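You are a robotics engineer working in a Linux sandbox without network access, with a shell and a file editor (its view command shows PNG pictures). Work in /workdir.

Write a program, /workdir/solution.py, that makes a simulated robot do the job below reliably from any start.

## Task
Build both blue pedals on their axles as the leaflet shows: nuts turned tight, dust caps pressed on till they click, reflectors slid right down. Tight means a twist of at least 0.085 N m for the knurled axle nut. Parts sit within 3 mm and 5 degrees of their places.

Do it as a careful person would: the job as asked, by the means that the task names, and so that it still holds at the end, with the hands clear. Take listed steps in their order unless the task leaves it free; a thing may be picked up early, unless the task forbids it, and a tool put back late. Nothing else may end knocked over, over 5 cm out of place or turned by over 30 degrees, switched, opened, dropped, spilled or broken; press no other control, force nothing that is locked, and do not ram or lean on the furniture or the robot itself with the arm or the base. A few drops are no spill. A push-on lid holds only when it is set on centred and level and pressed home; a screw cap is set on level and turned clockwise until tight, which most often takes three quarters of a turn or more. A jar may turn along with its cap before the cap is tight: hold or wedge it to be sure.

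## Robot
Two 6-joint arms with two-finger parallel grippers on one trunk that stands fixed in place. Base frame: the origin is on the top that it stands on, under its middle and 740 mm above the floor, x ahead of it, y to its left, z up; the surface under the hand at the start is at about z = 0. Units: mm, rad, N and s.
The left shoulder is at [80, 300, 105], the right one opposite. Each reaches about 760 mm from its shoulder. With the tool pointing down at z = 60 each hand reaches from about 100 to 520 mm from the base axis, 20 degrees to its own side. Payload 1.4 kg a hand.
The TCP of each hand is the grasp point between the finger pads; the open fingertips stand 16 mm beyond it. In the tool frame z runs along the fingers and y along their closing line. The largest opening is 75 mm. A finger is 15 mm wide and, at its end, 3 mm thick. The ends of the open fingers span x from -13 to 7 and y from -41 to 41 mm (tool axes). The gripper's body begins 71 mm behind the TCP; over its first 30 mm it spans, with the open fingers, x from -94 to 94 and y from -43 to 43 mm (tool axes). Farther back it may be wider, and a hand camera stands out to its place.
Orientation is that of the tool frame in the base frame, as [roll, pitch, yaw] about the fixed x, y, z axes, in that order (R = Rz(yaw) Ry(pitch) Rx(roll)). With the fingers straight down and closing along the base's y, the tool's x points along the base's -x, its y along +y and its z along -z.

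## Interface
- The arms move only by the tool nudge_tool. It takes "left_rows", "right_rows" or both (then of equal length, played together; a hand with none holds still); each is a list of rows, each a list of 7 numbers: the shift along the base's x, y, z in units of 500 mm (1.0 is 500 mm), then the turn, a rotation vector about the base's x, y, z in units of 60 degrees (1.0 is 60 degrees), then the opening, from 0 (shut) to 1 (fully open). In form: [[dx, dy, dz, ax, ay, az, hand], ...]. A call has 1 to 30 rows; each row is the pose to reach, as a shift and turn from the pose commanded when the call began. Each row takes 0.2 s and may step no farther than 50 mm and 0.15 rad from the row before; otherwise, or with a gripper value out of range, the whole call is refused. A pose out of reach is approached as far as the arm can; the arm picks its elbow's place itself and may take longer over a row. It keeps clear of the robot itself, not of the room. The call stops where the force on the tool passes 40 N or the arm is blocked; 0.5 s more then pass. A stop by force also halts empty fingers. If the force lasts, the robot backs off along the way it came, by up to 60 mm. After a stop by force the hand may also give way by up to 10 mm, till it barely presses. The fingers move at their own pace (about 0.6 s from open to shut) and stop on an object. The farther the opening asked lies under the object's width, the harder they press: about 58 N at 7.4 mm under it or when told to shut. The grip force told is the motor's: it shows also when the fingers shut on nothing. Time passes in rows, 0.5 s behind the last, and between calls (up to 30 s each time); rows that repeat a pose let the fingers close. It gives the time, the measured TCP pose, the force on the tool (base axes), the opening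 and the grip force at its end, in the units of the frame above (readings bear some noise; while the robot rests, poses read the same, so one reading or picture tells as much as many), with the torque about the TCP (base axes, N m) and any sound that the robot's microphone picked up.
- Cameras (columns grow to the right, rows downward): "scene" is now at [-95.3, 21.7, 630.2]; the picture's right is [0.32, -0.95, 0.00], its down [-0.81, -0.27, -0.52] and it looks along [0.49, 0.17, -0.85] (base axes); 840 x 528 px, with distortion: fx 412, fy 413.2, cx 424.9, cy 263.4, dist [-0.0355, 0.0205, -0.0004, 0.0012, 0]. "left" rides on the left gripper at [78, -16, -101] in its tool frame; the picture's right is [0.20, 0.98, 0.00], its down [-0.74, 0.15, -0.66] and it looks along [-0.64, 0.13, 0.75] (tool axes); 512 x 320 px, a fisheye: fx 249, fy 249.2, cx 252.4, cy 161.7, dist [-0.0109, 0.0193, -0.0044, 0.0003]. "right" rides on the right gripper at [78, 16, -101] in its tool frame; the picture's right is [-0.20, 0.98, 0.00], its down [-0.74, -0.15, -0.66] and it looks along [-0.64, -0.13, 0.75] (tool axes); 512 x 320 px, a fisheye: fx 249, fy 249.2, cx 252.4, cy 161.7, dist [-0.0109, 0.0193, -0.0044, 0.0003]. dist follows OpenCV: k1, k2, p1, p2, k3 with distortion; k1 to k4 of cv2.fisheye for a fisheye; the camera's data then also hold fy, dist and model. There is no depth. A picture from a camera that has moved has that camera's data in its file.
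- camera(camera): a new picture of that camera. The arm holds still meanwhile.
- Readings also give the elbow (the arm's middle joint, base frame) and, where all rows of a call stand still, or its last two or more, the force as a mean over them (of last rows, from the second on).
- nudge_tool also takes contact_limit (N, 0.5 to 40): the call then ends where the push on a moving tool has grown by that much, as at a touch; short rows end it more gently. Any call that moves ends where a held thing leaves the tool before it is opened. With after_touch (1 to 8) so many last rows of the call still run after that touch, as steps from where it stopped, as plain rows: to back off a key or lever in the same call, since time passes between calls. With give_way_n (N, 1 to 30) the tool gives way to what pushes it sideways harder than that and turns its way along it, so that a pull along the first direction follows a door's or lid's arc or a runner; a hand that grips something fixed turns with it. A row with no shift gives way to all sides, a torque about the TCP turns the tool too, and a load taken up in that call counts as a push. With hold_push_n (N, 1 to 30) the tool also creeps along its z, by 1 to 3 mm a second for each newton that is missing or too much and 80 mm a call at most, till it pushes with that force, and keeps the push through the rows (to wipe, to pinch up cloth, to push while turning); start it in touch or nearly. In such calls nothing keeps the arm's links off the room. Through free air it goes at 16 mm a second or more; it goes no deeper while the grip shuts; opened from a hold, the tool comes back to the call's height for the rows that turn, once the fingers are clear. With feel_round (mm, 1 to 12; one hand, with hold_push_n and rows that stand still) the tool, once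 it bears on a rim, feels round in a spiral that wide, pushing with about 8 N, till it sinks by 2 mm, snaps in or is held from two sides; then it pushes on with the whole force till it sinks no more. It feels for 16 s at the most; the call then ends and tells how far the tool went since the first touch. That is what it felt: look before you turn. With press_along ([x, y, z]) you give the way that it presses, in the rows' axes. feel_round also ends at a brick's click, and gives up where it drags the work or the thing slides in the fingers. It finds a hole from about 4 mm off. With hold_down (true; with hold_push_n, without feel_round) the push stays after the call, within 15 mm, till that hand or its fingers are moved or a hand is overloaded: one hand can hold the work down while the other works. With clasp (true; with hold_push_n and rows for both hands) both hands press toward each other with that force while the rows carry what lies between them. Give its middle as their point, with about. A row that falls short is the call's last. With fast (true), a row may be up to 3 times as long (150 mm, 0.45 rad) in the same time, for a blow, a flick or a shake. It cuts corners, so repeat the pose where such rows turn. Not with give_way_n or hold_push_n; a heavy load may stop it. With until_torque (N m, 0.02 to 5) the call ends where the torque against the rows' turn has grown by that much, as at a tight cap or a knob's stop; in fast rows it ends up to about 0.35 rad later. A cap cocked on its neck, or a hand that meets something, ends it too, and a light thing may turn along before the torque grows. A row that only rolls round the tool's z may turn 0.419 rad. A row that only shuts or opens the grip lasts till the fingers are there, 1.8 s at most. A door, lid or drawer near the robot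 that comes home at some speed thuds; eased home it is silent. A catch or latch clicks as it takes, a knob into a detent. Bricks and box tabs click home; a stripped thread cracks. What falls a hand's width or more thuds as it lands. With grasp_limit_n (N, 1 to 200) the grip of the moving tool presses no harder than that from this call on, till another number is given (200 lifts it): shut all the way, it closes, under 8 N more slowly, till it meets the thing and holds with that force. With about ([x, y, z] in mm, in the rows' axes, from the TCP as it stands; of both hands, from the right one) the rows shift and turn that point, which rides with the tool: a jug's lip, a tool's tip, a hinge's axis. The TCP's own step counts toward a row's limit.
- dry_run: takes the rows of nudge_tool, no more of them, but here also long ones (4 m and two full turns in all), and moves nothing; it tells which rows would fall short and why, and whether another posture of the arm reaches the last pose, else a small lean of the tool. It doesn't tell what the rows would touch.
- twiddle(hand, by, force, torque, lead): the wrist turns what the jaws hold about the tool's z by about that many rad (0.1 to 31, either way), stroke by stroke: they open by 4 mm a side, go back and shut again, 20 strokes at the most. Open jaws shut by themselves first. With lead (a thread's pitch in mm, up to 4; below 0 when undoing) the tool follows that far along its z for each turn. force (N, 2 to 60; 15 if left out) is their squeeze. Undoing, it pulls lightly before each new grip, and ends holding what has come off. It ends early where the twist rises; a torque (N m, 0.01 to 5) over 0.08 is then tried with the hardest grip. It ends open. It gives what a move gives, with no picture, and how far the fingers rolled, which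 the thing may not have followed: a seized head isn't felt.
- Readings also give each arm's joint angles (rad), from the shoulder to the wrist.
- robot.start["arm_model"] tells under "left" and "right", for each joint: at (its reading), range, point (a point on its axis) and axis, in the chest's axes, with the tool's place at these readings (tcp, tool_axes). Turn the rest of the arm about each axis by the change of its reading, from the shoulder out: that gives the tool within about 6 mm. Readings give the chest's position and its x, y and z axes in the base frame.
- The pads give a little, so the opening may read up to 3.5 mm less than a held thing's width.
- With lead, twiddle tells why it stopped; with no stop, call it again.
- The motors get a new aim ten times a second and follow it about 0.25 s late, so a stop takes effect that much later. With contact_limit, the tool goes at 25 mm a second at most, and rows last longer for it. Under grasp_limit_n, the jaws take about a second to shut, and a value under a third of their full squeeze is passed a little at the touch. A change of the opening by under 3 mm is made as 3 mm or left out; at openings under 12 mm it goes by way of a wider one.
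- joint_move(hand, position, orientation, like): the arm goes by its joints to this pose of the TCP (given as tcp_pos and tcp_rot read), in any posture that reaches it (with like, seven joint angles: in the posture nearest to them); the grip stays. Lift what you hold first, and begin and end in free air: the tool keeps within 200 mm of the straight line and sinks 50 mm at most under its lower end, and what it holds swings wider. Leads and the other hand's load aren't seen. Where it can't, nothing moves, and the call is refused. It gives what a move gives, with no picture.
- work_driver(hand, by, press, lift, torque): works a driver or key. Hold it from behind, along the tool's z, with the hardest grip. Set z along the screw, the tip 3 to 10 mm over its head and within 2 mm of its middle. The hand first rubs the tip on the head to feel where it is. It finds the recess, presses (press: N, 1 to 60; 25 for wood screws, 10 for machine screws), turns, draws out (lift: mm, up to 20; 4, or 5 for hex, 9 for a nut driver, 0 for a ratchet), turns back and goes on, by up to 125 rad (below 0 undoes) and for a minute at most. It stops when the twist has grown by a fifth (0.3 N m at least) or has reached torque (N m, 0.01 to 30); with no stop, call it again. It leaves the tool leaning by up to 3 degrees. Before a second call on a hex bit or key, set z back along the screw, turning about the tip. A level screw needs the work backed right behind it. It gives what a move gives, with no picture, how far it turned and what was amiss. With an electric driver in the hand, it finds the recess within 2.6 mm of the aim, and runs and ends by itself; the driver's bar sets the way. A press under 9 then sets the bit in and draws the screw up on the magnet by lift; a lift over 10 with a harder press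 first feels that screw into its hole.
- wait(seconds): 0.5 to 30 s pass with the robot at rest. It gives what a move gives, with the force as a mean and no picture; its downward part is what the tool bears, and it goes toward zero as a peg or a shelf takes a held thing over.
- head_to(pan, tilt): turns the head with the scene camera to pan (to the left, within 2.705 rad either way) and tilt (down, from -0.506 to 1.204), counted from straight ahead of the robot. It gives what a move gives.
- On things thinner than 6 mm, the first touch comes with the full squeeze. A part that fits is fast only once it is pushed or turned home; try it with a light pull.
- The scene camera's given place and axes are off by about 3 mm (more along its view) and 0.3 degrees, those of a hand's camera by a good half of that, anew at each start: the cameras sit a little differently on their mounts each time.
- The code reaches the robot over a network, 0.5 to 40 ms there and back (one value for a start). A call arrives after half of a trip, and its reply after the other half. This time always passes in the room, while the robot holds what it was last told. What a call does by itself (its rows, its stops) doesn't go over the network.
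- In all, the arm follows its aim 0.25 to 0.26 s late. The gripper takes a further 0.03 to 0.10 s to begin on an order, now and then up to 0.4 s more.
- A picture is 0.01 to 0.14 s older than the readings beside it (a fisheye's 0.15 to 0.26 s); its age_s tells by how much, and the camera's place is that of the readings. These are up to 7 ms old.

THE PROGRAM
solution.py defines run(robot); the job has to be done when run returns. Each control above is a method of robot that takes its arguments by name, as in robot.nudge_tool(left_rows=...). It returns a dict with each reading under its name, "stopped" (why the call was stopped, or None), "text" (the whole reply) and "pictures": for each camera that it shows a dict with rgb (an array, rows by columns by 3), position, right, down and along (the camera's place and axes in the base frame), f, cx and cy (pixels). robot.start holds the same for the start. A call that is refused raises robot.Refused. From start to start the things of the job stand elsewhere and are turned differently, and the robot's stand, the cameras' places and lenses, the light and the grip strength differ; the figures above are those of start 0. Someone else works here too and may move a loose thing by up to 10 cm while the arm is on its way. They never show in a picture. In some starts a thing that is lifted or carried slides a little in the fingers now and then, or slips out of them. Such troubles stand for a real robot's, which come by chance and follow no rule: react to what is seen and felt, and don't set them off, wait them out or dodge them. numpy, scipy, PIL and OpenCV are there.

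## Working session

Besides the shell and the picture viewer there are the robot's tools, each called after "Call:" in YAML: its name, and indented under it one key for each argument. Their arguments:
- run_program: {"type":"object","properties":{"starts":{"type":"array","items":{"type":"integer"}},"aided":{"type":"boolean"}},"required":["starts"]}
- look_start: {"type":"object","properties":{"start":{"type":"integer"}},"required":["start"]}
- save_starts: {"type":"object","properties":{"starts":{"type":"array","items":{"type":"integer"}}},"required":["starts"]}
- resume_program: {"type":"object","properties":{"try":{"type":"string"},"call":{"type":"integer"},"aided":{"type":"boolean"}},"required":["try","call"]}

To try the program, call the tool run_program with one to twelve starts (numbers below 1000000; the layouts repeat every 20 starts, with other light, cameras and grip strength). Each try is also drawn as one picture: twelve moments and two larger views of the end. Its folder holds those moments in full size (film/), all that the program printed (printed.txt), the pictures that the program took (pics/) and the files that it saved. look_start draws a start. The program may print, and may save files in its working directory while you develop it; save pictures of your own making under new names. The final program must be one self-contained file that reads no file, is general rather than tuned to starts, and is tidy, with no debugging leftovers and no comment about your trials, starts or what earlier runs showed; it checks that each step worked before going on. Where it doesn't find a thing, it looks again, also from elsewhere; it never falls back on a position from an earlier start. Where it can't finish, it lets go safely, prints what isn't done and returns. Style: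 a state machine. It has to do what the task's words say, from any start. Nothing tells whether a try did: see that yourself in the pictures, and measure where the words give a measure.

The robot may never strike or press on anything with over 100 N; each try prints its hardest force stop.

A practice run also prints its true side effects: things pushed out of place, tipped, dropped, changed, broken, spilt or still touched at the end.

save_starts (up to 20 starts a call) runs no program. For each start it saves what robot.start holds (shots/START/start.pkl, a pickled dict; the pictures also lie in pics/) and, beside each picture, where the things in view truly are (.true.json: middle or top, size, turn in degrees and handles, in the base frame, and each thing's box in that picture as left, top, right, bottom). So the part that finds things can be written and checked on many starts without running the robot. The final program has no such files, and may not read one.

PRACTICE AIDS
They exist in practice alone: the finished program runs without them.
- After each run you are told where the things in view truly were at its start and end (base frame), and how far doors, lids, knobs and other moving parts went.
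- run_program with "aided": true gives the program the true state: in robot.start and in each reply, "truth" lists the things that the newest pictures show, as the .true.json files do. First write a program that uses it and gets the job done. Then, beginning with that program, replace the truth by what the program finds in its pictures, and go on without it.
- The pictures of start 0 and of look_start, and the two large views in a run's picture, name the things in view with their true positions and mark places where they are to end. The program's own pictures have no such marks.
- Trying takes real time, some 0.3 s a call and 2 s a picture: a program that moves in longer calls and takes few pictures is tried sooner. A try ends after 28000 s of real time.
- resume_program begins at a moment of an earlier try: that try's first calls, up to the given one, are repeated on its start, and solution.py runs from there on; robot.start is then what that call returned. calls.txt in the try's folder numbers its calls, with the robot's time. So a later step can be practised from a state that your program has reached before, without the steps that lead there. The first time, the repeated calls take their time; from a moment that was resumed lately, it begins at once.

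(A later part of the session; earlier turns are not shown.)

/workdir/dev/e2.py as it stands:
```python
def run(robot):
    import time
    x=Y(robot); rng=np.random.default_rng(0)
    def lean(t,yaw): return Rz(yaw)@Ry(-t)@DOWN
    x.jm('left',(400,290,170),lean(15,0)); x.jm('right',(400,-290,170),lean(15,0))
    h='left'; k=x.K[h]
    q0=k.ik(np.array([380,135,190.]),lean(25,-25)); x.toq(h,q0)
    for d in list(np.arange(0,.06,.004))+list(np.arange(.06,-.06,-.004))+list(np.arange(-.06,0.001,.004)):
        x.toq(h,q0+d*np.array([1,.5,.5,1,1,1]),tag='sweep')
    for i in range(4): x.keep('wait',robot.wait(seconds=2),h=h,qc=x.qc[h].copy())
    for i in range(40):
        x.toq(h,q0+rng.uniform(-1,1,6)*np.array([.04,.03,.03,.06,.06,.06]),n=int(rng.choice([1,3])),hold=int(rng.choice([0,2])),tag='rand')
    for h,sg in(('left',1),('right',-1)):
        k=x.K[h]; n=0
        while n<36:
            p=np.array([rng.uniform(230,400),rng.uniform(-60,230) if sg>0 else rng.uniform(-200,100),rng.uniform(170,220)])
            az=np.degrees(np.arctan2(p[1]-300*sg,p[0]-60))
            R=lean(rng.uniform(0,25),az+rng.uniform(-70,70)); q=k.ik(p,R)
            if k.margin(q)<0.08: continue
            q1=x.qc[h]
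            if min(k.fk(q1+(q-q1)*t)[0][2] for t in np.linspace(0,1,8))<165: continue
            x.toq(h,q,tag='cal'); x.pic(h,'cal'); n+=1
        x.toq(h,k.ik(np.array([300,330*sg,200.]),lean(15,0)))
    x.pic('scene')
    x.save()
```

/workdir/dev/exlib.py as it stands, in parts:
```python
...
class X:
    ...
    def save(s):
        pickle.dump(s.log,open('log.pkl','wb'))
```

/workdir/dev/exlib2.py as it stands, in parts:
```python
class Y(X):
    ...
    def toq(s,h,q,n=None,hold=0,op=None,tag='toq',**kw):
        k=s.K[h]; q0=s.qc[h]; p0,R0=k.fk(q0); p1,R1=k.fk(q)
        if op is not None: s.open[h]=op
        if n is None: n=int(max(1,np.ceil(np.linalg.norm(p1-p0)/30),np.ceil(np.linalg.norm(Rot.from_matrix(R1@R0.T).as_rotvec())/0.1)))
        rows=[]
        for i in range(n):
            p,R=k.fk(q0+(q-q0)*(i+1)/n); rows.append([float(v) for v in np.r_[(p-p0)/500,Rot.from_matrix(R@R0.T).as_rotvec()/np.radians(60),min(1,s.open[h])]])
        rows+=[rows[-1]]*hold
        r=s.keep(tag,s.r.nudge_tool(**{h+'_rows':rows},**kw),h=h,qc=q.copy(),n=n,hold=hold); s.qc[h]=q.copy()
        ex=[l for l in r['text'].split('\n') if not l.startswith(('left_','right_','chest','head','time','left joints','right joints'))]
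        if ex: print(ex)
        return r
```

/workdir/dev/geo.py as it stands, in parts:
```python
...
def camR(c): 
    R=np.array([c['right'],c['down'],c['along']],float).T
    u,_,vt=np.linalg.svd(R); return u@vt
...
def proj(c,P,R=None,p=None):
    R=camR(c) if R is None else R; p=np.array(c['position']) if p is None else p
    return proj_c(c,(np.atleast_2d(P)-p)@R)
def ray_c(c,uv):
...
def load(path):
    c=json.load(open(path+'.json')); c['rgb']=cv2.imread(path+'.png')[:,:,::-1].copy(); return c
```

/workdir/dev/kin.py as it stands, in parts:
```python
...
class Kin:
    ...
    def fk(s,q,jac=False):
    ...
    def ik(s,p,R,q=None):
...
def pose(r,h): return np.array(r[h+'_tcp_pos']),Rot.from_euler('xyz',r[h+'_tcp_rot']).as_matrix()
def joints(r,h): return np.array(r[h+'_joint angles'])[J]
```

Call:
run_program:
  starts: [0]
  aided: true

```text
start 0: the program crashed; ended at 107 s after 107 calls; force stops 0; side effects: none; picture: runs/004_start0/film.png
truly, at the start (base frame, mm): large red bearing middle [256.0, 127.0, 17.0], turned -90.0 degrees; pedal body middle [165.0, 217.0, 39.0], turned 153.0 degrees; small green bearing middle [256.0, 182.0, 17.0], turned -90.0 degrees; pedal reflector middle [255.0, 71.0, 37.0], turned -90.0 degrees; pedal reflector middle [255.0, 35.0, 37.0], turned -90.0 degrees; large red bearing middle [254.0, -93.0, 17.0], turned -90.0 degrees; pedal body middle [258.0, -205.0, 39.0], turned 177.0 degrees; small green bearing middle [253.0, -148.0, 17.0], turned -90.0 degrees; pedal reflector middle [255.0, -1.0, 37.0], turned -90.0 degrees; pedal reflector middle [254.0, -37.0, 37.0], turned -90.0 degrees; knurled axle nut middle [448.0, 201.0, 6.0], turned 96.0 degrees; pedal dust cap middle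 [286.0, 262.0, 11.0], turned 53.0 degrees; knurled axle nut middle [427.0, -150.0, 6.0], turned 131.0 degrees; pedal dust cap middle [476.0, -131.0, 11.0], turned 128.0 degrees; arbor spacer middle [425.0, -300.0, 6.0], turned -90.0 degrees; arbor spacer middle [315.0, -400.0, 77.0], turned -90.0 degrees
truly, at the end (base frame, mm): large red bearing middle [256.0, 127.0, 17.0], turned -90.0 degrees; pedal body middle [165.0, 217.0, 39.0], turned 153.0 degrees; small green bearing middle [256.0, 182.0, 17.0], turned -90.0 degrees; pedal reflector middle [255.0, 71.0, 37.0], turned -90.0 degrees; pedal reflector middle [255.0, 35.0, 37.0], turned -90.0 degrees; large red bearing middle [254.0, -93.0, 17.0], turned -90.0 degrees; pedal body middle [258.0, -205.0, 39.0], turned 177.0 degrees; small green bearing middle [253.0, -148.0, 17.0], turned -90.0 degrees; pedal reflector middle [255.0, -1.0, 37.0], turned -90.0 degrees; pedal reflector middle [254.0, -37.0, 37.0], turned -90.0 degrees; knurled axle nut middle [448.0, 201.0, 6.0], turned 96.0 degrees; pedal dust cap middle [286.0, 262.0, 11.0], turned 53.0 degrees; knurled axle nut middle [427.0, -150.0, 6.0], turned 131.0 degrees; pedal dust cap middle [476.0, -131.0, 11.0], turned 128.0 degrees; arbor spacer middle [315.0, -400.0, 77.0], turned -90.0 degrees; arbor spacer middle [425.0, -300.0, 6.0], turned -90.0 degrees
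Traceback (most recent call last):
  File "solution.py", line 101, in run
    x.toq(h,q0+rng.uniform(-1,1,6)*np.array([.04,.03,.03,.06,.06,.06]),n=int(rng.choice([1,3])),hold=int(rng.choice([0,2])),tag='rand')
    ~~~~~^^^^^^^^^^^^^^^^^^^^^^^^^^^^^^^^^^^^^^^^^^^^^^^^^^^^^^^^^^^^^^^^^^^^^^^^^^^^^^^^^^^^^^^^^^^^^^^^^^^^^^^^^^^^^^^^^^^^^^^^^^^^^^
  File "solution.py", line 86, in toq
    r=s.keep(tag,s.r.nudge_tool(**{h+'_rows':rows},**kw),h=h,qc=q.copy(),n=n,hold=hold); s.qc[h]=q.copy()
                 ~~~~~~~~~~~~~~^^^^^^^^^^^^^^^^^^^^^^^^^
Refused: row 1 steps farther than a row can; nothing moved
```

```bash
python3 -c "import matplotlib; print(matplotlib.__version__)"; pip list 2>/dev/null | head -40; which gcc g++ cc
```

```text
Traceback (most recent call last):
  File "<string>", line 1, in <module>
    import matplotlib; print(matplotlib.__version__)
    ^^^^^^^^^^^^^^^^^
ModuleNotFoundError: No module named 'matplotlib'
which: no gcc in (/usr/local/sbin:/usr/local/bin:/usr/sbin:/usr/bin:/sbin:/bin)
which: no g++ in (/usr/local/sbin:/usr/local/bin:/usr/sbin:/usr/bin:/sbin:/bin)
which: no cc in (/usr/local/sbin:/usr/local/bin:/usr/sbin:/usr/bin:/sbin:/bin)
```

```bash
cd /workdir; python3 - <<'EOF'
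s=open('dev/exlib2.py').read()
s=s.replace("if n is None: n=int(max(1,np.ceil(np.linalg.norm(p1-p0)/30),np.ceil(np.linalg.norm(Rot.from_matrix(R1@R0.T).as_rotvec())/0.1)))","n=int(max(n or 1,np.ceil(np.linalg.norm(p1-p0)/30),np.ceil(np.linalg.norm(Rot.from_matrix(R1@R0.T).as_rotvec())/0.1)))")
s+='''
def run(robot):
    x=Y(robot)
    try: main(robot,x)
    finally: x.save()
'''
open('dev/exlib2.py','w').write(s)
s=open('dev/e2.py').read().replace('def run(robot):','def main(robot,x):').replace('x=Y(robot); ','')
open('dev/e2.py','w').write(s)
EOF
cat dev/exlib.py dev/kin.py dev/exlib2.py dev/e2.py > solution.py
```

```text
(no output)
```

Call:
run_program:
  starts: [0]
  aided: true

```text
start 0: the program ran to its end; ended at 275 s after 255 calls; force stops 0; side effects: none; picture: runs/005_start0/film.png
truly, at the start (base frame, mm): large red bearing middle [256.0, 127.0, 17.0], turned -90.0 degrees; pedal body middle [165.0, 217.0, 39.0], turned 153.0 degrees; small green bearing middle [256.0, 182.0, 17.0], turned -90.0 degrees; pedal reflector middle [255.0, 71.0, 37.0], turned -90.0 degrees; pedal reflector middle [255.0, 35.0, 37.0], turned -90.0 degrees; large red bearing middle [254.0, -93.0, 17.0], turned -90.0 degrees; pedal body middle [258.0, -205.0, 39.0], turned 177.0 degrees; small green bearing middle [253.0, -148.0, 17.0], turned -90.0 degrees; pedal reflector middle [255.0, -1.0, 37.0], turned -90.0 degrees; pedal reflector middle [254.0, -37.0, 37.0], turned -90.0 degrees; knurled axle nut middle [448.0, 201.0, 6.0], turned 96.0 degrees; pedal dust cap middle [286.0, 262.0, 11.0], turned 53.0 degrees; knurled axle nut middle [427.0, -150.0, 6.0], turned 131.0 degrees; pedal dust cap middle [476.0, -131.0, 11.0], turned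 128.0 degrees; arbor spacer middle [425.0, -300.0, 6.0], turned -90.0 degrees; arbor spacer middle [315.0, -400.0, 77.0], turned -90.0 degrees
truly, at the end (base frame, mm): large red bearing middle [256.0, 127.0, 17.0], turned -90.0 degrees; pedal body middle [165.0, 217.0, 39.0], turned 153.0 degrees; small green bearing middle [256.0, 182.0, 17.0], turned -90.0 degrees; pedal reflector middle [255.0, 71.0, 37.0], turned -90.0 degrees; pedal reflector middle [255.0, 35.0, 37.0], turned -90.0 degrees; large red bearing middle [254.0, -93.0, 17.0], turned -90.0 degrees; pedal body middle [258.0, -205.0, 39.0], turned 177.0 degrees; small green bearing middle [253.0, -148.0, 17.0], turned -90.0 degrees; pedal reflector middle [255.0, -1.0, 37.0], turned -90.0 degrees; pedal reflector middle [254.0, -37.0, 37.0], turned -90.0 degrees; knurled axle nut middle [448.0, 201.0, 6.0], turned 96.0 degrees; pedal dust cap middle [286.0, 262.0, 11.0], turned 53.0 degrees; knurled axle nut middle [427.0, -150.0, 6.0], turned 131.0 degrees; pedal dust cap middle [476.0, -131.0, 11.0], turned 128.0 degrees; arbor spacer middle [315.0, -400.0, 77.0], turned -90.0 degrees; steel wire wheel middle [315.0, -400.0, 65.0], turned -90.0 degrees
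```

```bash
cd /workdir; python3 -c "
import sys; sys.path.insert(0,'dev')
from kin import *
np.set_printoptions(precision=1, suppress=True, linewidth=200)
L=pickle.load(open('runs/005_start0/log.pkl','rb'))
K={h:Kin(L[0]['rep'],h) for h in ('left','right')}
q0=[e for e in L if e['tag']=='toq'][0]['qc']
for i,e in enumerate(L):
    if e['tag'] in ('jm','toq','wait') or (e['tag']=='sweep' and i%2==0) or (e['tag']=='rand' and i<85):
        h=e['h']; r=e['rep']; q=K[h].ik(*pose(r,h),joints(r,h)); Jm=K[h].fk(q,True)[2]
        tau=Jm.T@np.r_[np.array(r[h+'_force'])/1000,r[h+'_ft_torque']]
        print(e['tag'],e.get('n',''),e.get('hold',''),'c',1000*(e['qc']-q0),'q',1000*(q-q0),'err',1000*(q-e['qc']),'tau',tau*10)
"
```

```text
jm   c [-450.3   76.5  -37.6  135.4  -10.7  -10.9] q [-460.1   75.9  -57.6  169.5  -29.3  -20.9] err [ -9.9  -0.6 -20.   34.1 -18.5 -10. ] tau [ -3.1 -10.1 -14.   -5.9   1.3  -0.9]
jm   c [-450.2   76.4  -37.5  135.   -10.7  -11. ] q [-455.9   84.2  -68.3  178.5  -27.6  -21.8] err [ -5.7   7.8 -30.8  43.4 -16.9 -10.8] tau [ -1.3  -8.3 -15.1  -8.4  -0.   -0.7]
toq 6 0 c [0. 0. 0. 0. 0. 0.] q [ -5.6  30.2 -18.8  28.5 -13.6  -7.5] err [ -5.6  30.2 -18.8  28.5 -13.6  -7.5] tau [ -0.3  -4.4 -16.3 -12.3  -0.   -0. ]
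sweep 1 0 c [0. 0. 0. 0. 0. 0.] q [ -4.8  31.7 -20.5  26.8 -13.   -8.6] err [ -4.8  31.7 -20.5  26.8 -13.   -8.6] tau [ -0.1  -5.  -17.4 -13.3  -0.6   0. ]
sweep 1 0 c [8. 4. 4. 8. 8. 8.] q [ 0.6 25.5 -6.9 19.5 -5.7 -5.5] err [ -7.4  21.5 -10.9  11.5 -13.7 -13.5] tau [ -2.9  -4.2 -14.5 -11.    1.1  -0.9]
sweep 1 0 c [16.  8.  8. 16. 16. 16.] q [ 6.7 26.1 -4.  20.2 -1.1 -1.7] err [ -9.3  18.1 -12.    4.2 -17.1 -17.7] tau [ -1.2  -7.9 -17.8 -11.5  -0.1  -0.7]
sweep 1 0 c [24. 12. 12. 24. 24. 24.] q [11.7 26.9  0.3 21.3  4.1  6.8] err [-12.3  14.9 -11.7  -2.7 -19.9 -17.2] tau [ -2.9  -4.1 -11.7  -8.4   1.5  -1. ]
sweep 1 0 c [32. 16. 16. 32. 32. 32.] q [21.7 27.9 -0.1 21.2 12.9 16. ] err [-10.3  11.9 -16.1 -10.8 -19.1 -16. ] tau [ -1.4  -5.5 -13.3  -9.7   0.7  -0.7]
sweep 1 0 c [40. 20. 20. 40. 40. 40.] q [28.9 26.6 10.2 20.  23.4 21.1] err [-11.1   6.6  -9.8 -20.  -16.6 -18.9] tau [-3.9 -2.9 -8.  -6.4  1.1 -0.7]
sweep 1 0 c [48. 24. 24. 48. 48. 48.] q [37.9 26.7 15.6 24.3 31.5 33.5] err [-10.1   2.7  -8.4 -23.7 -16.5 -14.5] tau [-3.3 -1.2 -3.9 -3.7  1.6 -0.8]
sweep 1 0 c [56. 28. 28. 56. 56. 56.] q [49.  28.2 17.9 32.5 41.9 42.3] err [ -7.    0.2 -10.1 -23.5 -14.1 -13.7] tau [-5.2 -1.9 -7.6 -7.   2.7 -1.6]
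sweep 1 0 c [56. 28. 28. 56. 56. 56.] q [49.8 27.3 19.4 39.3 44.6 46.1] err [ -6.2  -0.7  -8.6 -16.7 -11.4  -9.9] tau [-4.6 -1.3 -5.7 -5.2  2.1 -1.2]
sweep 1 0 c [48. 24. 24. 48. 48. 48.] q [48.7 27.5 18.8 39.7 44.2 45.1] err [ 0.7  3.5 -5.2 -8.3 -3.8 -2.9] tau [ 1.9 -3.3 -9.9 -7.3 -0.9 -0.2]
sweep 1 0 c [40. 20. 20. 40. 40. 40.] q [43.8 28.1 17.3 40.4 42.  44.3] err [ 3.8  8.1 -2.7  0.4  2.   4.3] tau [-0.2  0.3 -0.3 -1.1  0.  -0. ]
sweep 1 0 c [32. 16. 16. 32. 32. 32.] q [41.5 28.2 16.7 40.8 41.8 43.9] err [ 9.5 12.2  0.7  8.8  9.8 11.9] tau [-0.   2.1 -0.5 -2.1 -0.   0.8]
sweep 1 0 c [24. 12. 12. 24. 24. 24.] q [34.5 28.1 16.8 40.4 39.1 39.3] err [10.5 16.1  4.8 16.4 15.1 15.3] tau [ 0.7  6.   7.4  2.8 -0.2  0.5]
sweep 1 0 c [16.  8.  8. 16. 16. 16.] q [24.7 25.  20.  37.5 31.6 29. ] err [ 8.7 17.  12.  21.5 15.6 13. ] tau [ 2.2 -1.  -1.6 -0.3 -1.   0.9]
sweep 1 0 c [8. 4. 4. 8. 8. 8.] q [18.6 26.2 17.9 25.8 25.2 23. ] err [10.6 22.2 13.9 17.8 17.2 15. ] tau [ 1.5  6.8 -1.3 -5.7 -0.4  0.7]
sweep 1 0 c [-0. -0.  0.  0.  0. -0.] q [11.5 26.5 14.  22.  19.4 17.2] err [11.5 26.5 14.  22.  19.4 17.2] tau [ 4.2  9.2  8.1  1.9 -1.7  1. ]
sweep 1 0 c [-8. -4. -4. -8. -8. -8.] q [-1.2 25.9 13.4 18.1  3.   5.2] err [ 6.8 29.9 17.4 26.1 11.  13.2] tau [ 1.9  8.1  6.2  0.8 -0.8  1.1]
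sweep 1 0 c [-16.  -8.  -8. -16. -16. -16.] q [-4.7 21.3 12.2  8.9  0.8 -1.9] err [11.3 29.3 20.2 24.9 16.8 14.1] tau [ 3.   8.8  4.5 -1.2 -1.   1.2]
sweep 1 0 c [-24. -12. -12. -24. -24. -24.] q [-11.2  14.5  11.    0.8  -3.4  -6.4] err [12.8 26.5 23.  24.8 20.6 17.6] tau [ 2.3 10.4  7.2  0.3 -0.7  0.7]
sweep 1 0 c [-32. -16. -16. -32. -32. -32.] q [-24.1  11.    3.6  -7.8 -18.9 -17.5] err [ 7.9 27.  19.6 24.2 13.1 14.5] tau [ 6.1  7.5  2.4 -2.2 -2.9  1.7]
sweep 1 0 c [-40. -20. -20. -40. -40. -40.] q [-32.9   4.6  -4.3 -16.4 -26.6 -28.4] err [ 7.1 24.6 15.7 23.6 13.4 11.6] tau [ 1.6  9.7  8.1  1.6 -0.2  0.4]
sweep 1 0 c [-48. -24. -24. -48. -48. -48.] q [-36.4   3.4  -6.  -24.5 -30.9 -33.3] err [11.6 27.4 18.  23.5 17.1 14.7] tau [ 4.9  5.8  2.1 -1.4 -1.9  1. ]
sweep 1 0 c [-56. -28. -28. -56. -56. -56.] q [-43.2  -4.9  -7.1 -34.  -35.  -37.6] err [12.8 23.1 20.9 22.  21.  18.4] tau [ 1.8  5.   3.4  0.4 -0.9  1.3]
sweep 1 0 c [-56. -28. -28. -56. -56. -56.] q [-50.   -5.2 -13.6 -37.  -44.6 -48. ] err [ 6.  22.8 14.4 19.  11.4  8. ] tau [0.3 6.1 5.  1.  0.1 0.4]
sweep 1 0 c [-48. -24. -24. -48. -48. -48.] q [-47.3  -5.3 -13.4 -37.1 -43.3 -45.7] err [ 0.7 18.7 10.6 10.9  4.7  2.3] tau [ 3.7  0.2 -5.3 -5.2 -2.   0.9]
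sweep 1 0 c [-40. -20. -20. -40. -40. -40.] q [-42.6  -4.  -14.8 -36.1 -41.  -45. ] err [-2.6 16.   5.2  3.9 -1.  -5. ] tau [-2.8  3.5 -0.5 -2.9  1.3 -1. ]
sweep 1 0 c [-32. -16. -16. -32. -32. -32.] q [-42.   -4.7 -13.7 -36.6 -40.7 -44.6] err [-10.   11.3   2.3  -4.6  -8.7 -12.6] tau [-4.  -2.7 -7.8 -6.   1.9 -1.1]
sweep 1 0 c [-24. -12. -12. -24. -24. -24.] q [-33.9  -5.6 -11.4 -38.1 -38.8 -39.1] err [ -9.9   6.4   0.6 -14.1 -14.8 -15.1] tau [-1.7 -2.7 -4.3 -3.   0.7 -1. ]
sweep 1 0 c [-16.  -8.  -8. -16. -16. -16.] q [-25.   -3.9 -13.1 -36.1 -31.  -33.9] err [ -9.    4.1  -5.1 -20.1 -15.  -17.9] tau [-5.8 -4.3 -8.4 -5.9  2.4 -0.9]
sweep 1 0 c [-8. -4. -4. -8. -8. -8.] q [-20.3  -3.  -14.3 -30.  -26.7 -21.7] err [-12.3   1.  -10.3 -22.  -18.7 -13.7] tau [-1.7 -8.3 -9.6 -4.2  0.5 -1. ]
sweep 1 0 c [0. 0. 0. 0. 0. 0.] q [-10.2  -3.3 -13.9 -22.  -19.1 -14.5] err [-10.2  -3.3 -13.9 -22.  -19.1 -14.5] tau [-3.2 -2.7 -6.7 -5.6  0.9 -0.4]
wait   c [0. 0. 0. 0. 0. 0.] q [-10.   -3.2 -14.  -21.9 -16.1 -14.3] err [-10.   -3.2 -14.  -21.9 -16.1 -14.3] tau [-1.2 -5.5 -9.8 -6.6  0.  -0.6]
wait   c [0. 0. 0. 0. 0. 0.] q [-10.   -3.2 -14.  -21.9 -16.1 -14.3] err [-10.   -3.2 -14.  -21.9 -16.1 -14.3] tau [-0.9 -5.5 -8.8 -5.6  0.1 -0.6]
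wait   c [0. 0. 0. 0. 0. 0.] q [-10.   -3.2 -14.  -21.9 -16.1 -14.3] err [-10.   -3.2 -14.  -21.9 -16.1 -14.3] tau [ -2.4  -7.6 -12.9  -8.1   0.8  -0.9]
wait   c [0. 0. 0. 0. 0. 0.] q [-10.   -3.2 -14.  -21.9 -16.1 -14.3] err [-10.   -3.2 -14.  -21.9 -16.1 -14.3] tau [ -1.3  -7.1 -10.2  -5.9   0.6  -0.6]
rand 3 2 c [ 11.  -13.8 -27.5 -58.   37.6  49.5] q [  1.7  -3.5 -16.3 -34.6  23.7  36.3] err [ -9.3  10.4  11.2  23.4 -13.8 -13.2] tau [-1.6  2.8  1.7  0.5  0.7 -0.9]
rand 3 0 c [ 18.4   2.6  26.1  37.9 -59.7  42.9] q [  8.4  -3.8   7.8  14.2 -40.8  33.4] err [-10.   -6.4 -18.3 -23.7  18.9  -9.4] tau [ -0.5  -5.5 -10.5  -7.1   0.4   0.2]
rand 1 0 c [ 18.4 -19.5  21.8   5.  -24.   -9.3] q [  9.6  -4.1  10.1  20.4 -38.2  10.9] err [ -8.7  15.3 -11.7  15.5 -14.1  20.2] tau [  0.6  -2.9 -10.3  -7.6  -1.1   0.4]
rand 3 2 c [-30.1  10.2   8.8  13.8 -14.   59.7] q [-21.8  -4.3  14.4  18.4 -29.8  44.6] err [  8.3 -14.5   5.6   4.5 -15.9 -15.1] tau [ 0.3  2.1  9.1  7.6 -0.4 -0.7]
rand 3 2 c [ 14.8   9.   11.3 -13.3 -43.8  26.6] q [  2.4  -3.2  11.5  13.2 -33.   38.1] err [-12.4 -12.3   0.2  26.5  10.8  11.5] tau [-5.1 -3.5  2.1  5.5  2.4 -0.1]
rand 1 0 c [-15.2  -0.8  23.4  52.1 -17.1   8.6] q [ -4.9  -3.5  12.7  24.2 -29.4  25.3] err [ 10.3  -2.7 -10.7 -27.9 -12.4  16.8] tau [-1.3 -3.1 -6.8 -5.  -0.2  0.6]
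rand 1 0 c [  7.5  -9.7  -6.5  46.8 -32.7  14.8] q [ -1.2  -3.5  10.5  29.3 -33.7  20.6] err [ -8.7   6.2  17.  -17.5  -1.    5.8] tau [-4.2  6.8 10.4  4.8  1.9 -0.3]
rand 3 0 c [ 26.6  17.2 -15.6  45.2 -53.  -19.7] q [ 18.8  -3.4  12.2  28.2 -38.2  -4.3] err [ -7.8 -20.7  27.8 -16.9  14.8  15.3] tau [-0.5  7.3 16.  10.   0.7 -0.1]
rand 3 0 c [ -4.   17.8 -16.2 -53.8 -11.5 -36.2] q [  6.2   2.    0.4 -21.6 -26.6 -20.2] err [ 10.1 -15.8  16.5  32.2 -15.1  16. ] tau [ 0.6 10.9 20.  13.  -1.   0.5]
rand 3 0 c [  6.4 -12.1  10.3 -36.1  53.1 -16.2] q [  7.7  -0.6   1.8 -26.3  35.4 -18.8] err [  1.3  11.5  -8.5   9.8 -17.6  -2.7] tau [ 4.8 -2.1 -5.2 -3.5 -2.8  0.7]
rand 3 2 c [10.3 25.6 -3.6 54.6 -0.  -9. ] q [ 10.7   8.8   2.9  33.8  15.  -18.2] err [  0.4 -16.8   6.5 -20.7  15.   -9.2] tau [-2.2  2.9 10.2  7.3  1.6 -0.7]
rand 1 2 c [39.6 26.9 -2.4 30.9 -0.3  3.5] q [32.6 10.3  2.  33.6 14.  -3.5] err [ -7.  -16.7   4.4   2.7  14.3  -7. ] tau [-3.3  1.6  8.   6.8  2.2 -0.8]
rand 3 2 c [ -6.8  14.1  12.7  51.8 -46.2  27.5] q [  0.8  10.5   2.2  35.  -32.2  11.5] err [  7.6  -3.5 -10.5 -16.8  14.  -16. ] tau [ 4.2 -7.9 -7.2 -1.8 -1.1 -0.1]
rand 3 2 c [ 37.4 -29.1  21.8  57.7  54.9 -42.1] q [ 28.9   3.3   1.2  43.1  37.6 -26.3] err [ -8.5  32.5 -20.6 -14.7 -17.3  15.8] tau [ -2.7  -2.7 -16.3 -14.6   0.8   0.1]
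rand 3 0 c [ 31.2  19.3  -1.2 -32.1  36.2  50.8] q [27.4  4.7  4.1  1.  37.2 33.1] err [ -3.8 -14.6   5.3  33.1   1.  -17.7] tau [-0.6  3.5 11.5  9.5  0.5 -0.5]
rand 3 0 c [  3.1  -3.4  25.9 -55.1  27.8  13.7] q [ 12.7   2.2   6.6 -29.3  34.9  27. ] err [  9.6   5.6 -19.3  25.8   7.1  13.2] tau [  2.9  -4.2 -10.5  -6.9  -1.2   1.1]
toq 9 0 c [-604.4 -270.1  196.9  249.3  -50.5 -159.8] q [-595.5 -247.8  180.3  268.8  -65.6 -182.6] err [  8.9  22.3 -16.6  19.5 -15.  -22.9] tau [  0.6   0.9 -11.  -10.2  -1.   -0.4]
toq 6 0 c [-604.3 -270.2  197.   249.   -50.5 -159.9] q [-595.1 -254.5  179.4  222.2  -64.1 -173.6] err [  9.3  15.7 -17.7 -26.8 -13.5 -13.7] tau [ -1.6  -4.  -14.2 -10.    0.9  -1.2]
```

```bash
cd /workdir; cat > dev/sfm.py <<'EOF'
import sys; sys.path.insert(0,'/workdir/dev')
from geo import *
from kin import *
import scipy.sparse as sp
from scipy.sparse.linalg import spsolve
np.set_printoptions(precision=2, suppress=True, linewidth=200)
def views(run):
    L=pickle.load(open(run+'/log.pkl','rb')); V=[]; last=None
    for e in L:
        if 'left_tcp_pos' in e['rep']: last=e
        if e['tag'].startswith('pic') and e['cam']!='scene':
            h=e['cam']; V.append(dict(h=h,c=e['rep']['pictures'][h],r=last['rep'],qc=last.get('qc')))
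    return L,V
def fingermask(V,h):
    S=np.array([cv2.cvtColor(v['c']['rgb'],cv2.COLOR_RGB2GRAY) for v in V if v['h']==h]).astype(float)
    m=(np.percentile(S,80,axis=0)>88)&(S.std(0)>12)
    m=cv2.morphologyEx(m.astype(np.uint8),cv2.MORPH_CLOSE,np.ones((5,5),np.uint8))
    return cv2.erode(m,np.ones((9,9),np.uint8))
if __name__=='__main__':
    run=sys.argv[1]
    L,V=views(run); M={h:fingermask(V,h) for h in('left','right')}
    cv2.imwrite('v/mask.png',np.hstack([M['left'],M['right']])*255)
    planes=[(np.array([560,420,8.]),np.array([0,-1,0.]),np.array([-1,0,0.]),800,440),
            (np.array([535+290*np.sin(.4),330,290*np.cos(.4)]),np.array([0,-1,0.]),np.array([-np.sin(.4),0,-np.cos(.4)]),800,300)]
    sift=cv2.SIFT_create(contrastThreshold=0.008,edgeThreshold=8); res=0.6
    for v in V:
        v['f']=[]; g=cv2.cvtColor(v['c']['rgb'],cv2.COLOR_RGB2GRAY)
        for o,a,b,W,H in planes:
            A,B=np.meshgrid(np.arange(0,W,res),np.arange(0,H,res)); P=o+A.reshape(-1,1)*a+B.reshape(-1,1)*b
            uv=proj(v['c'],P).reshape(*A.shape,2).astype(np.float32)
            im=cv2.remap(g,uv[...,0],uv[...,1],cv2.INTER_CUBIC); m=cv2.remap(M[v['h']],uv[...,0],uv[...,1],cv2.INTER_NEAREST)
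            m=cv2.erode(m,np.ones((13,13),np.uint8))
            kp=sift.detect(im,m*255); seen=set(); k2=[]
            for k in sorted(kp,key=lambda k:-k.response):
                if (k.pt) in seen or k.size<3: continue
                seen.add(k.pt); k.angle=0; k2.append(k)
            kp,d=sift.compute(im,k2[:900])
            if d is None: v['f'].append(None); continue
            xy=np.array([k.pt for k in kp])*res; P=o+xy[:,:1]*a+xy[:,1:]*b
            d=np.sqrt(d/d.sum(1,keepdims=True))
            v['f'].append((xy,proj(v['c'],P),d.astype(np.float32),P))
    par={}
    def find(a):
        while par.setdefault(a,a)!=a: par[a]=par[par[a]]; a=par[a]
        return a
    nm=0
    for i in range(len(V)):
      for j in range(i):
        mm=[]
        for pl in range(2):
            a,b=V[i]['f'][pl],V[j]['f'][pl]
            if a is None or b is None or len(a[0])<3 or len(b[0])<3: continue
            D=np.sqrt(np.maximum(0,2-2*a[2]@b[2].T)); D[np.linalg.norm(a[0][:,None]-b[0][None],axis=2)>60]=2
            o=np.argsort(D,1)[:,:2]; r=np.arange(len(D)); ok=(D[r,o[:,0]]<0.7*D[r,o[:,1]])&(D[r,o[:,0]]<0.4)&(D.argmin(0)[o[:,0]]==r)
            mm+=[(pl,k,o[k,0]) for k in np.nonzero(ok)[0]]
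        if len(mm)<20: continue
        ra=ray_c(V[i]['c'],[V[i]['f'][p][1][k] for p,k,l in mm]); rb=ray_c(V[j]['c'],[V[j]['f'][p][1][l] for p,k,l in mm])
        E,inl=cv2.findEssentialMat(ra[:,:2]/ra[:,2:],rb[:,:2]/rb[:,2:],np.eye(3),cv2.RANSAC,0.999,0.004)
        if inl is None or inl.sum()<16: continue
        for (p,k,l),ok in zip(mm,inl.ravel()):
            if ok: par[find((i,p,k))]=find((j,p,l)); nm+=1
    tr={}
    for a in list(par): tr.setdefault(find(a),[]).append(a)
    tr=[t for t in tr.values() if len(t)>=3 and len({a[0] for a in t})==len(t)]
    obs=np.array([(a[0],n,*V[a[0]]['f'][a[1]][1][a[2]]) for n,t in enumerate(tr) for a in t])
    X=np.array([np.mean([V[a[0]]['f'][a[1]][3][a[2]] for a in t],0) for t in tr])
    print(nm,len(tr),len(obs),np.bincount(obs[:,0].astype(int)))
    pickle.dump((obs,X),open(run+'/tracks.pkl','wb'))
EOF
time python3 dev/sfm.py runs/005_start0
cat > dev/ba.py <<'EOF'
from sfm import *
run=sys.argv[1]
L,V=views(run); obs,X=pickle.load(open(run+'/tracks.pkl','rb'))
ci=obs[:,0].astype(int); pi=obs[:,1].astype(int); n=len(V)
B=np.array([ray_c(V[i]['c'],u)[0] for i,u in zip(ci,obs[:,2:])])
U=np.cross(B,[0,1,0]); U/=np.linalg.norm(U,axis=1)[:,None]; W=np.cross(B,U); T=np.stack([U,W],1)*249
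R0=np.array([camR(v['c']) for v in V]); p0=np.array([v['c']['position'] for v in V]); R=R0.copy(); p=p0.copy(); X0=X.copy()
def skew(v): return np.cross(np.eye(3)[None],v[:,None,:])
for it in range(30):
    d=X[pi]-p[ci]; dist=np.linalg.norm(d,axis=1); A=np.einsum('nij,nkj->nik',T,R[ci])/dist[:,None,None]
    r=np.einsum('nij,nj->ni',A,d); e=np.linalg.norm(r,axis=1); s=max(0.5,20*0.7**it); w=1/np.sqrt(1+(e/s)**2)
    Jc=np.concatenate([A@skew(d),-A],2)*w[:,None,None]; Jx=A*w[:,None,None]
    rows=np.arange(2*len(obs)).reshape(-1,2,1)
    Jm=sp.coo_matrix((np.r_[Jc.ravel(),Jx.ravel()],(np.r_[np.broadcast_to(rows,Jc.shape).ravel(),np.broadcast_to(rows,Jx.shape).ravel()],
       np.r_[np.broadcast_to((ci*6)[:,None,None]+np.arange(6),Jc.shape).ravel(),np.broadcast_to((6*n+pi*3)[:,None,None]+np.arange(3),Jx.shape).ravel()])),shape=(2*len(obs),6*n+3*len(X))).tocsr()
    dev=np.r_[np.c_[Rot.from_matrix(R@R0.transpose(0,2,1)).as_rotvec(),p-p0].ravel(),(X-X0).ravel()]
    lam=np.r_[np.tile([(0.4/.1)**2]*3+[(0.4/20)**2]*3,n),np.full(3*len(X),(0.4/300)**2)]
    H=(Jm.T@Jm+sp.diags(lam)).tocsc(); g=Jm.T@(r*w[:,None]).ravel()+lam*dev
    dx=-spsolve(H,g,permc_spec='MMD_AT_PLUS_A'); dc=dx[:6*n].reshape(n,6)
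    R=Rot.from_rotvec(dc[:,:3]).as_matrix()@R; p=p+dc[:,3:]; X=X+np.clip(dx[6*n:].reshape(-1,3),-30,30)
    if it%5==4: print(it,np.median(e),np.mean(e<1))
cnt=np.bincount(ci,e<1,n)
# level the table
good=np.bincount(pi,e<1)>=4
G=X[good&(np.abs(X[:,2])<12)&(X[:,0]<520)]; best=None; rng=np.random.default_rng(0)
for _ in range(3000):
    s=G[rng.choice(len(G),3,replace=False)]; nn=np.cross(s[1]-s[0],s[2]-s[0]); nn/=np.linalg.norm(nn); k=(np.abs((G-s[0])@nn)<0.7)
    if best is None or k.sum()>best.sum(): best=k
c=G[best].mean(0); nn=np.linalg.svd(G[best]-c)[2][2]; nn*=np.sign(nn[2]); print('plane',c,nn*57.3,best.sum(),len(G))
Q=Rot.from_rotvec(np.cross(nn,[0,0,1])).as_matrix(); f=lambda P:(P-c)@Q.T+[c[0],c[1],0]
X=f(X);p=f(p);R=Q@R
for i,v in enumerate(V):
    tp,tR=pose(v['r'],v['h']); dR=R[i]@R0[i].T; rv=Rot.from_matrix(dR).as_rotvec()
    print(v['h'],int(cnt[i]),joints(v['r'],v['h']),'rot',np.degrees(rv),'tool',np.degrees(tR.T@rv),'tcp',p[i]+dR@(tp-p0[i])-tp)
pickle.dump((R,p,X,cnt,good),open(run+'/ba.pkl','wb'))
EOF
cd /workdir; time python3 dev/ba.py runs/005_start0
```

```text
235038 4406 31802 [429 317 398 247 367 493 285 378 540 406 407 401 485 192 463 345 375 448 351 527 483 289 361 458 373 418 427 513 323 351 294 319 360 304 384 359 393 518 516 485 488 396 461 469 535 541 390 492 493
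 664 619 495 515 715 453 185 349 366 550 714 570 675 458 371 391 420 542 568 433 583 556 563]
4 69.15464150630768 9.433368970505e-05
9 147.65296891014103 0.00022011194264511666
14 117.51121579784152 0.0005345575749952833
19 200.12188684197764 3.144456323501666e-05
24 213.18697422730526 0.0
29 213.38221181244836 0.0
real	2m23.923s
user	4m28.387s
sys	0m1.945s
Traceback (most recent call last):
  File "/workdir/dev/ba.py", line 27, in <module>
    s=G[rng.choice(len(G),3,replace=False)]; nn=np.cross(s[1]-s[0],s[2]-s[0]); nn/=np.linalg.norm(nn); k=(np.abs((G-s[0])@nn)<0.7)
        ~~~~~~~~~~^^^^^^^^^^^^^^^^^^^^^^^^
  File "numpy/random/_generator.pyx", line 864, in numpy.random._generator.Generator.choice
ValueError: a must be a positive integer unless no samples are taken

real	1m36.683s
user	1m34.277s
sys	0m2.540s
```

```bash
cd /workdir; python3 - <<'EOF'
s=open('dev/ba.py').read()
a=s.index('for it in range(30):'); b=s.index('cnt=np.bincount')
new='''for it in range(60):
    d=X[pi]-p[ci]; dist=np.linalg.norm(d,axis=1); A=np.einsum('nij,nkj->nik',T,R[ci])/dist[:,None,None]
    r=np.einsum('nij,nj->ni',A,d); e=np.linalg.norm(r,axis=1); s=max(0.5,10*0.85**it); w=1/np.sqrt(1+(e/s)**2)
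    Ad=A-r[:,:,None]*(d/dist[:,None]**2)[:,None,:]
    Jc=np.concatenate([A@skew(d),-Ad],2)*w[:,None,None]; Jx=Ad*w[:,None,None]; rw=r*w[:,None]
    Hc=np.zeros((n,6,6)); np.add.at(Hc,ci,Jc.transpose(0,2,1)@Jc); Hx=np.zeros((len(X),3,3)); np.add.at(Hx,pi,Jx.transpose(0,2,1)@Jx)
    gc=np.zeros((n,6)); np.add.at(gc,ci,np.einsum('nij,ni->nj',Jc,rw)); gx=np.zeros((len(X),3)); np.add.at(gx,pi,np.einsum('nij,ni->nj',Jx,rw))
    lam=np.array([(s/.1)**2]*3+[(s/10)**2]*3); dev=np.c_[Rot.from_matrix(R@R0.transpose(0,2,1)).as_rotvec(),p-p0]
    Hc+=np.diag(lam); gc+=lam*dev; Hx+=np.eye(3)*((s/200)**2+0.003); gx+=(s/200)**2*(X-X0)
    Wm=np.zeros((n,6,len(X),3)); Wm[ci,:,pi,:]=Jc.transpose(0,2,1)@Jx
    Hi=np.linalg.inv(Hx); WH=np.einsum('apk,pkl->apl',Wm.reshape(6*n,len(X),3),Hi).reshape(6*n,-1); Wm=Wm.reshape(6*n,-1)
    S=sp.block_diag(list(Hc)).toarray()-WH@Wm.T; dc=-np.linalg.solve(S,gc.ravel()-WH@gx.ravel())
    dx=-np.einsum('pkl,pl->pk',Hi,gx+(Wm.T@dc).reshape(-1,3)); dc=dc.reshape(n,6)
    R=Rot.from_rotvec(dc[:,:3]).as_matrix()@R; p=p+dc[:,3:]; X=X+dx
    if it%10==9 or it<2: print(it,np.median(e),np.mean(e<1))
'''
open('dev/ba.py','w').write(s[:a]+new+s[b:])
EOF
time python3 dev/ba.py runs/005_start0
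```

```text
0 6.728831017866465 0.019244072699830198
1 0.6551891992964747 0.6960568517703289
9 0.32864187606608464 0.8761084208540343
19 0.2737608027874992 0.8819571096157475
29 0.26196411394103125 0.8783409848437205
39 0.2613512108387532 0.8783724294069556
49 0.2610453884161108 0.8784353185334256
59 0.2608151899855291 0.8785296522231306
plane [337.06   7.44   4.89] [-2.53 -0.18 57.24] 324 715
left 374 [0.53 0.28 1.31 1.22 1.6  0.14] rot [ 0.26  2.3  -1.37] tool [1.02 2.25 1.06] tcp [10.01  7.53 -8.03]
left 270 [ 0.55  0.25  1.26  1.25  1.43 -0.33] rot [1.42 3.69 2.61] tool [ 0.83  3.4  -3.2 ] tcp [ 12.13   4.94 -13.97]
left 333 [ 0.72 -0.18  1.65  1.38  1.62  0.23] rot [ 0.52  2.42 -4.02] tool [1.83 2.45 3.6 ] tcp [22.5  -0.88 -8.01]
left 210 [ 0.73 -0.17  1.73  1.35  1.22 -0.98] rot [2.49 3.12 2.71] tool [ 2.14  1.89 -3.88] tcp [10.28  7.95 -8.  ]
left 320 [0.79 0.17 1.41 1.28 1.66 0.31] rot [ 1.72  3.26 -4.02] tool [1.09 3.69 3.86] tcp [ 8.4   9.86 -9.42]
left 436 [0.7  0.36 1.11 1.32 1.71 0.42] rot [ 0.73  2.13 -1.82] tool [0.51 2.28 1.71] tcp [10.51  0.71 -8.9 ]
left 240 [0.48 0.21 1.28 1.36 1.85 0.78] rot [ 0.44  2.85 -1.81] tool [-0.58  2.56  2.17] tcp [ 9.78  1.75 -8.99]
left 297 [ 0.63 -0.06  1.68  1.37  1.55 -0.2 ] rot [1.25 2.45 3.43] tool [ 0.41  2.61 -3.51] tcp [15.75  5.34 -6.2 ]
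left 471 [0.64 0.09 1.4  1.42 1.69 0.52] rot [ 1.02  2.83 -3.94] tool [0.34 3.   3.93] tcp [ 8.61  8.04 -8.13]
left 335 [0.62 0.22 1.31 1.37 1.65 0.25] rot [1.44 3.06 1.85] tool [-0.71  3.4  -1.67] tcp [ 5.27  4.72 -5.93]
left 335 [0.87 0.27 1.2  1.38 1.65 0.25] rot [1.73 2.23 0.53] tool [-0.28  2.82 -0.46] tcp [ 18.49  13.97 -10.07]
left 335 [ 0.55  0.24  1.33  1.31  1.58 -0.01] rot [1.61 3.93 0.12] tool [ 0.67  4.19 -0.26] tcp [  3.85  -4.78 -11.26]
left 413 [ 0.48 -0.17  1.73  1.31  1.6   0.14] rot [ 0.51  3.14 -3.13] tool [1.39 3.15 2.83] tcp [16.11 -3.49 -7.42]
left 171 [ 0.78 -0.04  1.64  1.4   1.26 -1.18] rot [1.98 2.69 1.22] tool [ 2.66  0.78 -2.23] tcp [11.01  6.64 -8.47]
left 397 [ 0.39 -0.07  1.65  1.42  1.59  0.22] rot [-0.36  2.94 -4.06] tool [1.43 2.87 3.87] tcp [10.15 -0.8  -6.27]
left 279 [0.53 0.17 1.43 1.36 1.69 0.53] rot [ 0.44  3.79 -2.28] tool [0.03 3.78 2.35] tcp [ 3.49 14.29 -3.4 ]
left 318 [ 0.52 -0.02  1.6   1.27  1.37 -0.55] rot [1.32 3.53 2.53] tool [ 1.49  2.76 -3.28] tcp [10.23  1.24 -8.26]
left 385 [ 0.72 -0.18  1.66  1.39  1.67  0.41] rot [ 0.96  2.68 -4.28] tool [1.12 2.92 4.07] tcp [15.53  5.78 -8.95]
left 292 [0.78 0.3  1.26 1.39 1.64 0.31] rot [1.36 1.73 0.86] tool [-0.6   2.17 -0.74] tcp [ 9.58 13.34 -2.91]
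left 461 [0.71 0.3  1.25 1.37 1.72 0.57] rot [ 1.58  3.85 -3.99] tool [-0.02  4.    4.16] tcp [ 4.01  4.68 -8.17]
left 415 [ 0.73 -0.18  1.73  1.31  1.8   0.62] rot [ 1.4   3.78 -0.82] tool [-0.72  3.87  1.21] tcp [17.34  1.71 -9.6 ]
left 244 [ 0.46 -0.07  1.7   1.42  1.55 -0.52] rot [0.66 1.56 3.54] tool [ 0.63  1.5  -3.58] tcp [10.86 -0.58 -5.64]
left 291 [ 0.47  0.16  1.42  1.42  1.54 -0.31] rot [ 0.92  2.94 -3.85] tool [1.94 2.68 3.65] tcp [ 4.81  8.64 -6.3 ]
left 395 [ 0.75 -0.12  1.69  1.41  1.72  0.66] rot [ 1.45  3.59 -4.24] tool [-0.23  3.64  4.44] tcp [15.39  9.61 -6.63]
left 304 [ 0.68 -0.25  1.7   1.34  1.6   0.06] rot [1.56 3.33 2.25] tool [-0.17  3.64 -2.3 ] tcp [  9.86   2.68 -11.06]
left 355 [1.   0.16 1.38 1.27 1.69 0.34] rot [ 2.23  2.46 -1.62] tool [0.24 3.3  1.64] tcp [13.8  20.5  -6.73]
left 355 [ 0.56 -0.23  1.76  1.21  1.51 -0.14] rot [1.39 3.32 0.86] tool [ 0.73  3.42 -1.23] tcp [12.84 -3.96 -9.35]
left 443 [ 0.43 -0.23  1.77  1.31  1.61  0.2 ] rot [-0.5   1.67 -3.94] tool [1.92 1.6  3.51] tcp [14.47 -2.46 -6.  ]
left 273 [ 0.79 -0.02  1.6   1.42  1.47 -0.72] rot [1.5  2.38 3.  ] tool [ 1.76  1.69 -3.31] tcp [12.3   8.67 -7.83]
left 304 [ 0.37  0.15  1.44  1.36  1.5  -0.27] rot [-0.05  2.83 -2.2 ] tool [2.15 2.26 1.76] tcp [ 9.44 -1.57 -5.81]
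left 251 [ 0.33  0.19  1.41  1.27  1.39 -0.56] rot [0.94 4.18 2.43] tool [ 1.79  3.28 -3.2 ] tcp [ 4.56  0.24 -6.65]
left 281 [ 0.5  -0.12  1.58  1.43  1.29 -0.89] rot [0.73 2.87 2.05] tool [ 1.8   1.21 -2.88] tcp [ 21.43  -0.67 -11.67]
left 312 [0.66 0.32 1.18 1.42 1.79 0.81] rot [ 0.94  3.48 -4.27] tool [-0.15  3.3   4.51] tcp [ 7.25  9.54 -6.16]
left 264 [ 0.91  0.34  1.04  1.42  1.39 -0.48] rot [2.71 2.74 2.3 ] tool [ 1.26  3.1  -2.99] tcp [ 13.18   9.14 -12.52]
left 309 [ 0.72 -0.01  1.58  1.29  1.62  0.19] rot [ 1.13  3.17 -4.21] tool [1.75 3.32 3.86] tcp [10.69  0.45 -7.87]
left 297 [ 0.39 -0.04  1.6   1.4   1.51 -0.43] rot [0.36 2.4  2.44] tool [ 1.    1.95 -2.65] tcp [13.63 -2.07 -7.79]
right 344 [ 0.55  0.42  1.09  1.35  1.44 -0.49] rot [-0.08  1.3   0.16] tool [-1.09  0.71  0.15] tcp [ 9.04 -9.2  -2.56]
right 459 [ 0.86  0.03  1.54  1.37  1.46 -0.38] rot [-0.62  2.01  2.34] tool [-2.19  1.28 -1.86] tcp [10.98 -1.56 -4.52]
right 464 [ 0.69  0.16  1.42  1.26  1.46 -0.36] rot [-1.42  2.13  3.37] tool [-2.19  2.24 -2.84] tcp [-2.44 -3.92 -3.19]
right 446 [ 0.62 -0.25  1.83  1.2   1.65  0.21] rot [-0.88  2.3   4.89] tool [-1.82  2.49 -4.53] tcp [ 5.95  1.56 -4.04]
right 455 [1.04 0.19 1.36 1.34 1.71 0.57] rot [-1.49  1.2   2.68] tool [ 0.03  1.81 -2.76] tcp [ 14.68 -11.43  -3.99]
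right 347 [ 0.81  0.53  0.81  1.41  1.53 -0.15] rot [-1.16  1.58 -0.51] tool [-0.41  1.86  0.69] tcp [ 4.06 -3.16 -4.39]
right 418 [ 0.46  0.33  1.17  1.44  1.44 -0.61] rot [0.21 1.96 1.22] tool [-2.08  0.72 -0.74] tcp [ 5.65  4.79 -4.95]
right 400 [ 0.69 -0.21  1.75  1.38  1.43 -0.52] rot [-0.6   1.77  2.3 ] tool [-2.    1.18 -1.83] tcp [10.47 -0.01 -1.7 ]
right 487 [ 0.64  0.09  1.56  1.11  1.52 -0.09] rot [-1.28  2.05  5.08] tool [-2.29  2.44 -4.51] tcp [-1.84 -5.72 -2.4 ]
right 484 [ 0.53  0.09  1.43  1.3   1.42 -0.48] rot [ 0.37  0.74 -0.36] tool [-0.65  0.08  0.62] tcp [ 8.26  2.04 -3.49]
right 360 [ 0.53  0.24  1.35  1.32  1.39 -0.69] rot [0.28 1.52 1.  ] tool [-1.76  0.21 -0.52] tcp [ 3.29 -2.62 -0.93]
right 446 [ 0.39  0.16  1.48  1.16  1.4  -0.43] rot [-0.38  1.75  4.  ] tool [-2.5   1.46 -3.29] tcp [ 2.64 -1.79 -2.44]
right 444 [0.75 0.32 1.25 1.19 1.62 0.16] rot [-0.95  1.65  4.32] tool [-1.72  1.96 -3.93] tcp [11.09 -9.9  -3.66]
right 611 [ 0.55  0.01  1.6   1.29  1.56 -0.13] rot [-0.09  1.45  0.83] tool [-1.02  1.17 -0.63] tcp [10.41  4.81 -4.18]
right 569 [ 0.73 -0.03  1.59  1.29  1.6   0.11] rot [-0.88  2.07  4.14] tool [-1.64  2.21 -3.82] tcp [ 8.53 -5.67 -4.65]
right 432 [ 0.75 -0.07  1.68  1.38  1.53 -0.39] rot [-0.33  1.34 -0.4 ] tool [-1.01  0.87  0.55] tcp [ 8.02 -0.61 -2.86]
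right 468 [0.77 0.16 1.42 1.23 1.61 0.13] rot [-1.76  2.42  4.39] tool [-1.42  3.01 -4.15] tcp [ 4.58 -9.05 -4.33]
right 655 [0.5  0.01 1.57 1.22 1.61 0.09] rot [-0.24  1.91  2.86] tool [-1.46  1.82 -2.53] tcp [ 4.9   4.74 -3.33]
right 410 [ 0.8   0.25  1.28  1.3   1.44 -0.43] rot [-0.86  1.16  0.  ] tool [-0.78  1.19  0.25] tcp [10.7  -7.65 -4.21]
right 165 [ 0.95  0.19  1.42  1.37  1.24 -1.13] rot [-1.09  1.19 -0.65] tool [-1.24  0.33  1.17] tcp [11.29 -5.28 -4.5 ]
right 312 [ 0.95  0.15  1.44  1.37  1.33 -0.8 ] rot [-0.28  1.58  3.84] tool [-2.66  0.07 -3.19] tcp [ 6.29 -1.84 -4.71]
right 319 [0.74 0.1  1.47 1.32 1.87 0.82] rot [-1.57  3.56  4.8 ] tool [ 0.03  3.23 -5.27] tcp [ 3.84 -2.68 -5.79]
right 472 [ 0.53  0.15  1.37  1.31  1.43 -0.45] rot [-0.42  1.8  -0.17] tool [-1.16  1.33  0.56] tcp [ 3.81 -2.24 -2.93]
right 666 [ 0.46  0.03  1.49  1.32  1.52 -0.11] rot [0.22 1.98 4.81] tool [-2.65  1.6  -4.2 ] tcp [ 4.75  1.18 -4.1 ]
right 513 [0.86 0.42 1.08 1.29 1.72 0.39] rot [-1.82  2.15  3.26] tool [-0.52  2.73 -3.3 ] tcp [ 11.63 -12.91  -3.6 ]
right 611 [0.46 0.1  1.33 1.41 1.62 0.11] rot [-0.24  1.62  1.69] tool [-0.81  1.59 -1.53] tcp [ 8.62  3.54 -5.44]
right 424 [ 0.47 -0.    1.6   1.38  1.93  1.04] rot [0.13 3.95 4.13] tool [ 0.39  3.19 -4.73] tcp [ 2.78 -2.95 -3.09]
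right 326 [ 0.9   0.17  1.29  1.43  1.29 -0.87] rot [-1.37  1.09 -0.52] tool [-1.1   1.1   0.96] tcp [ 7.9  -6.66 -3.9 ]
right 341 [0.64 0.28 1.19 1.44 1.83 0.86] rot [-0.86  3.09  4.21] tool [ 0.07  2.86 -4.46] tcp [ 3.94 -3.33 -4.44]
right 369 [ 0.49 -0.12  1.61  1.44  1.66  0.29] rot [-0.39  2.12 -0.45] tool [0.08 2.17 0.39] tcp [ 9.41  3.41 -2.88]
right 484 [ 0.41  0.04  1.56  1.38  1.58 -0.01] rot [0.45 2.1  0.23] tool [-1.29  1.74 -0.06] tcp [0.03 0.12 0.04]
right 522 [0.9  0.05 1.43 1.38 1.65 0.29] rot [-1.55  1.98  2.92] tool [-0.67  2.54 -2.82] tcp [10.42 -6.87 -4.93]
right 388 [ 0.85  0.05  1.43  1.38  1.28 -0.84] rot [-1.37  1.17 -0.04] tool [-1.25  1.18  0.55] tcp [ 5.03 -3.46 -3.96]
right 530 [0.52 0.07 1.36 1.4  1.67 0.36] rot [-0.18  2.34  4.81] tool [-1.68  2.41 -4.48] tcp [ 3.52 -0.29 -3.2 ]
right 517 [0.79 0.61 0.76 1.39 1.73 0.41] rot [-1.54  1.95  1.94] tool [-0.05  2.39 -2.05] tcp [ 10.75 -13.48  -1.87]
right 516 [ 0.3   0.05  1.57  1.14  1.51 -0.15] rot [-0.25  2.47  1.39] tool [-1.34  2.31 -0.97] tcp [ 4.18  2.77 -4.24]
real	0m12.633s
user	0m20.611s
sys	0m0.548s
```

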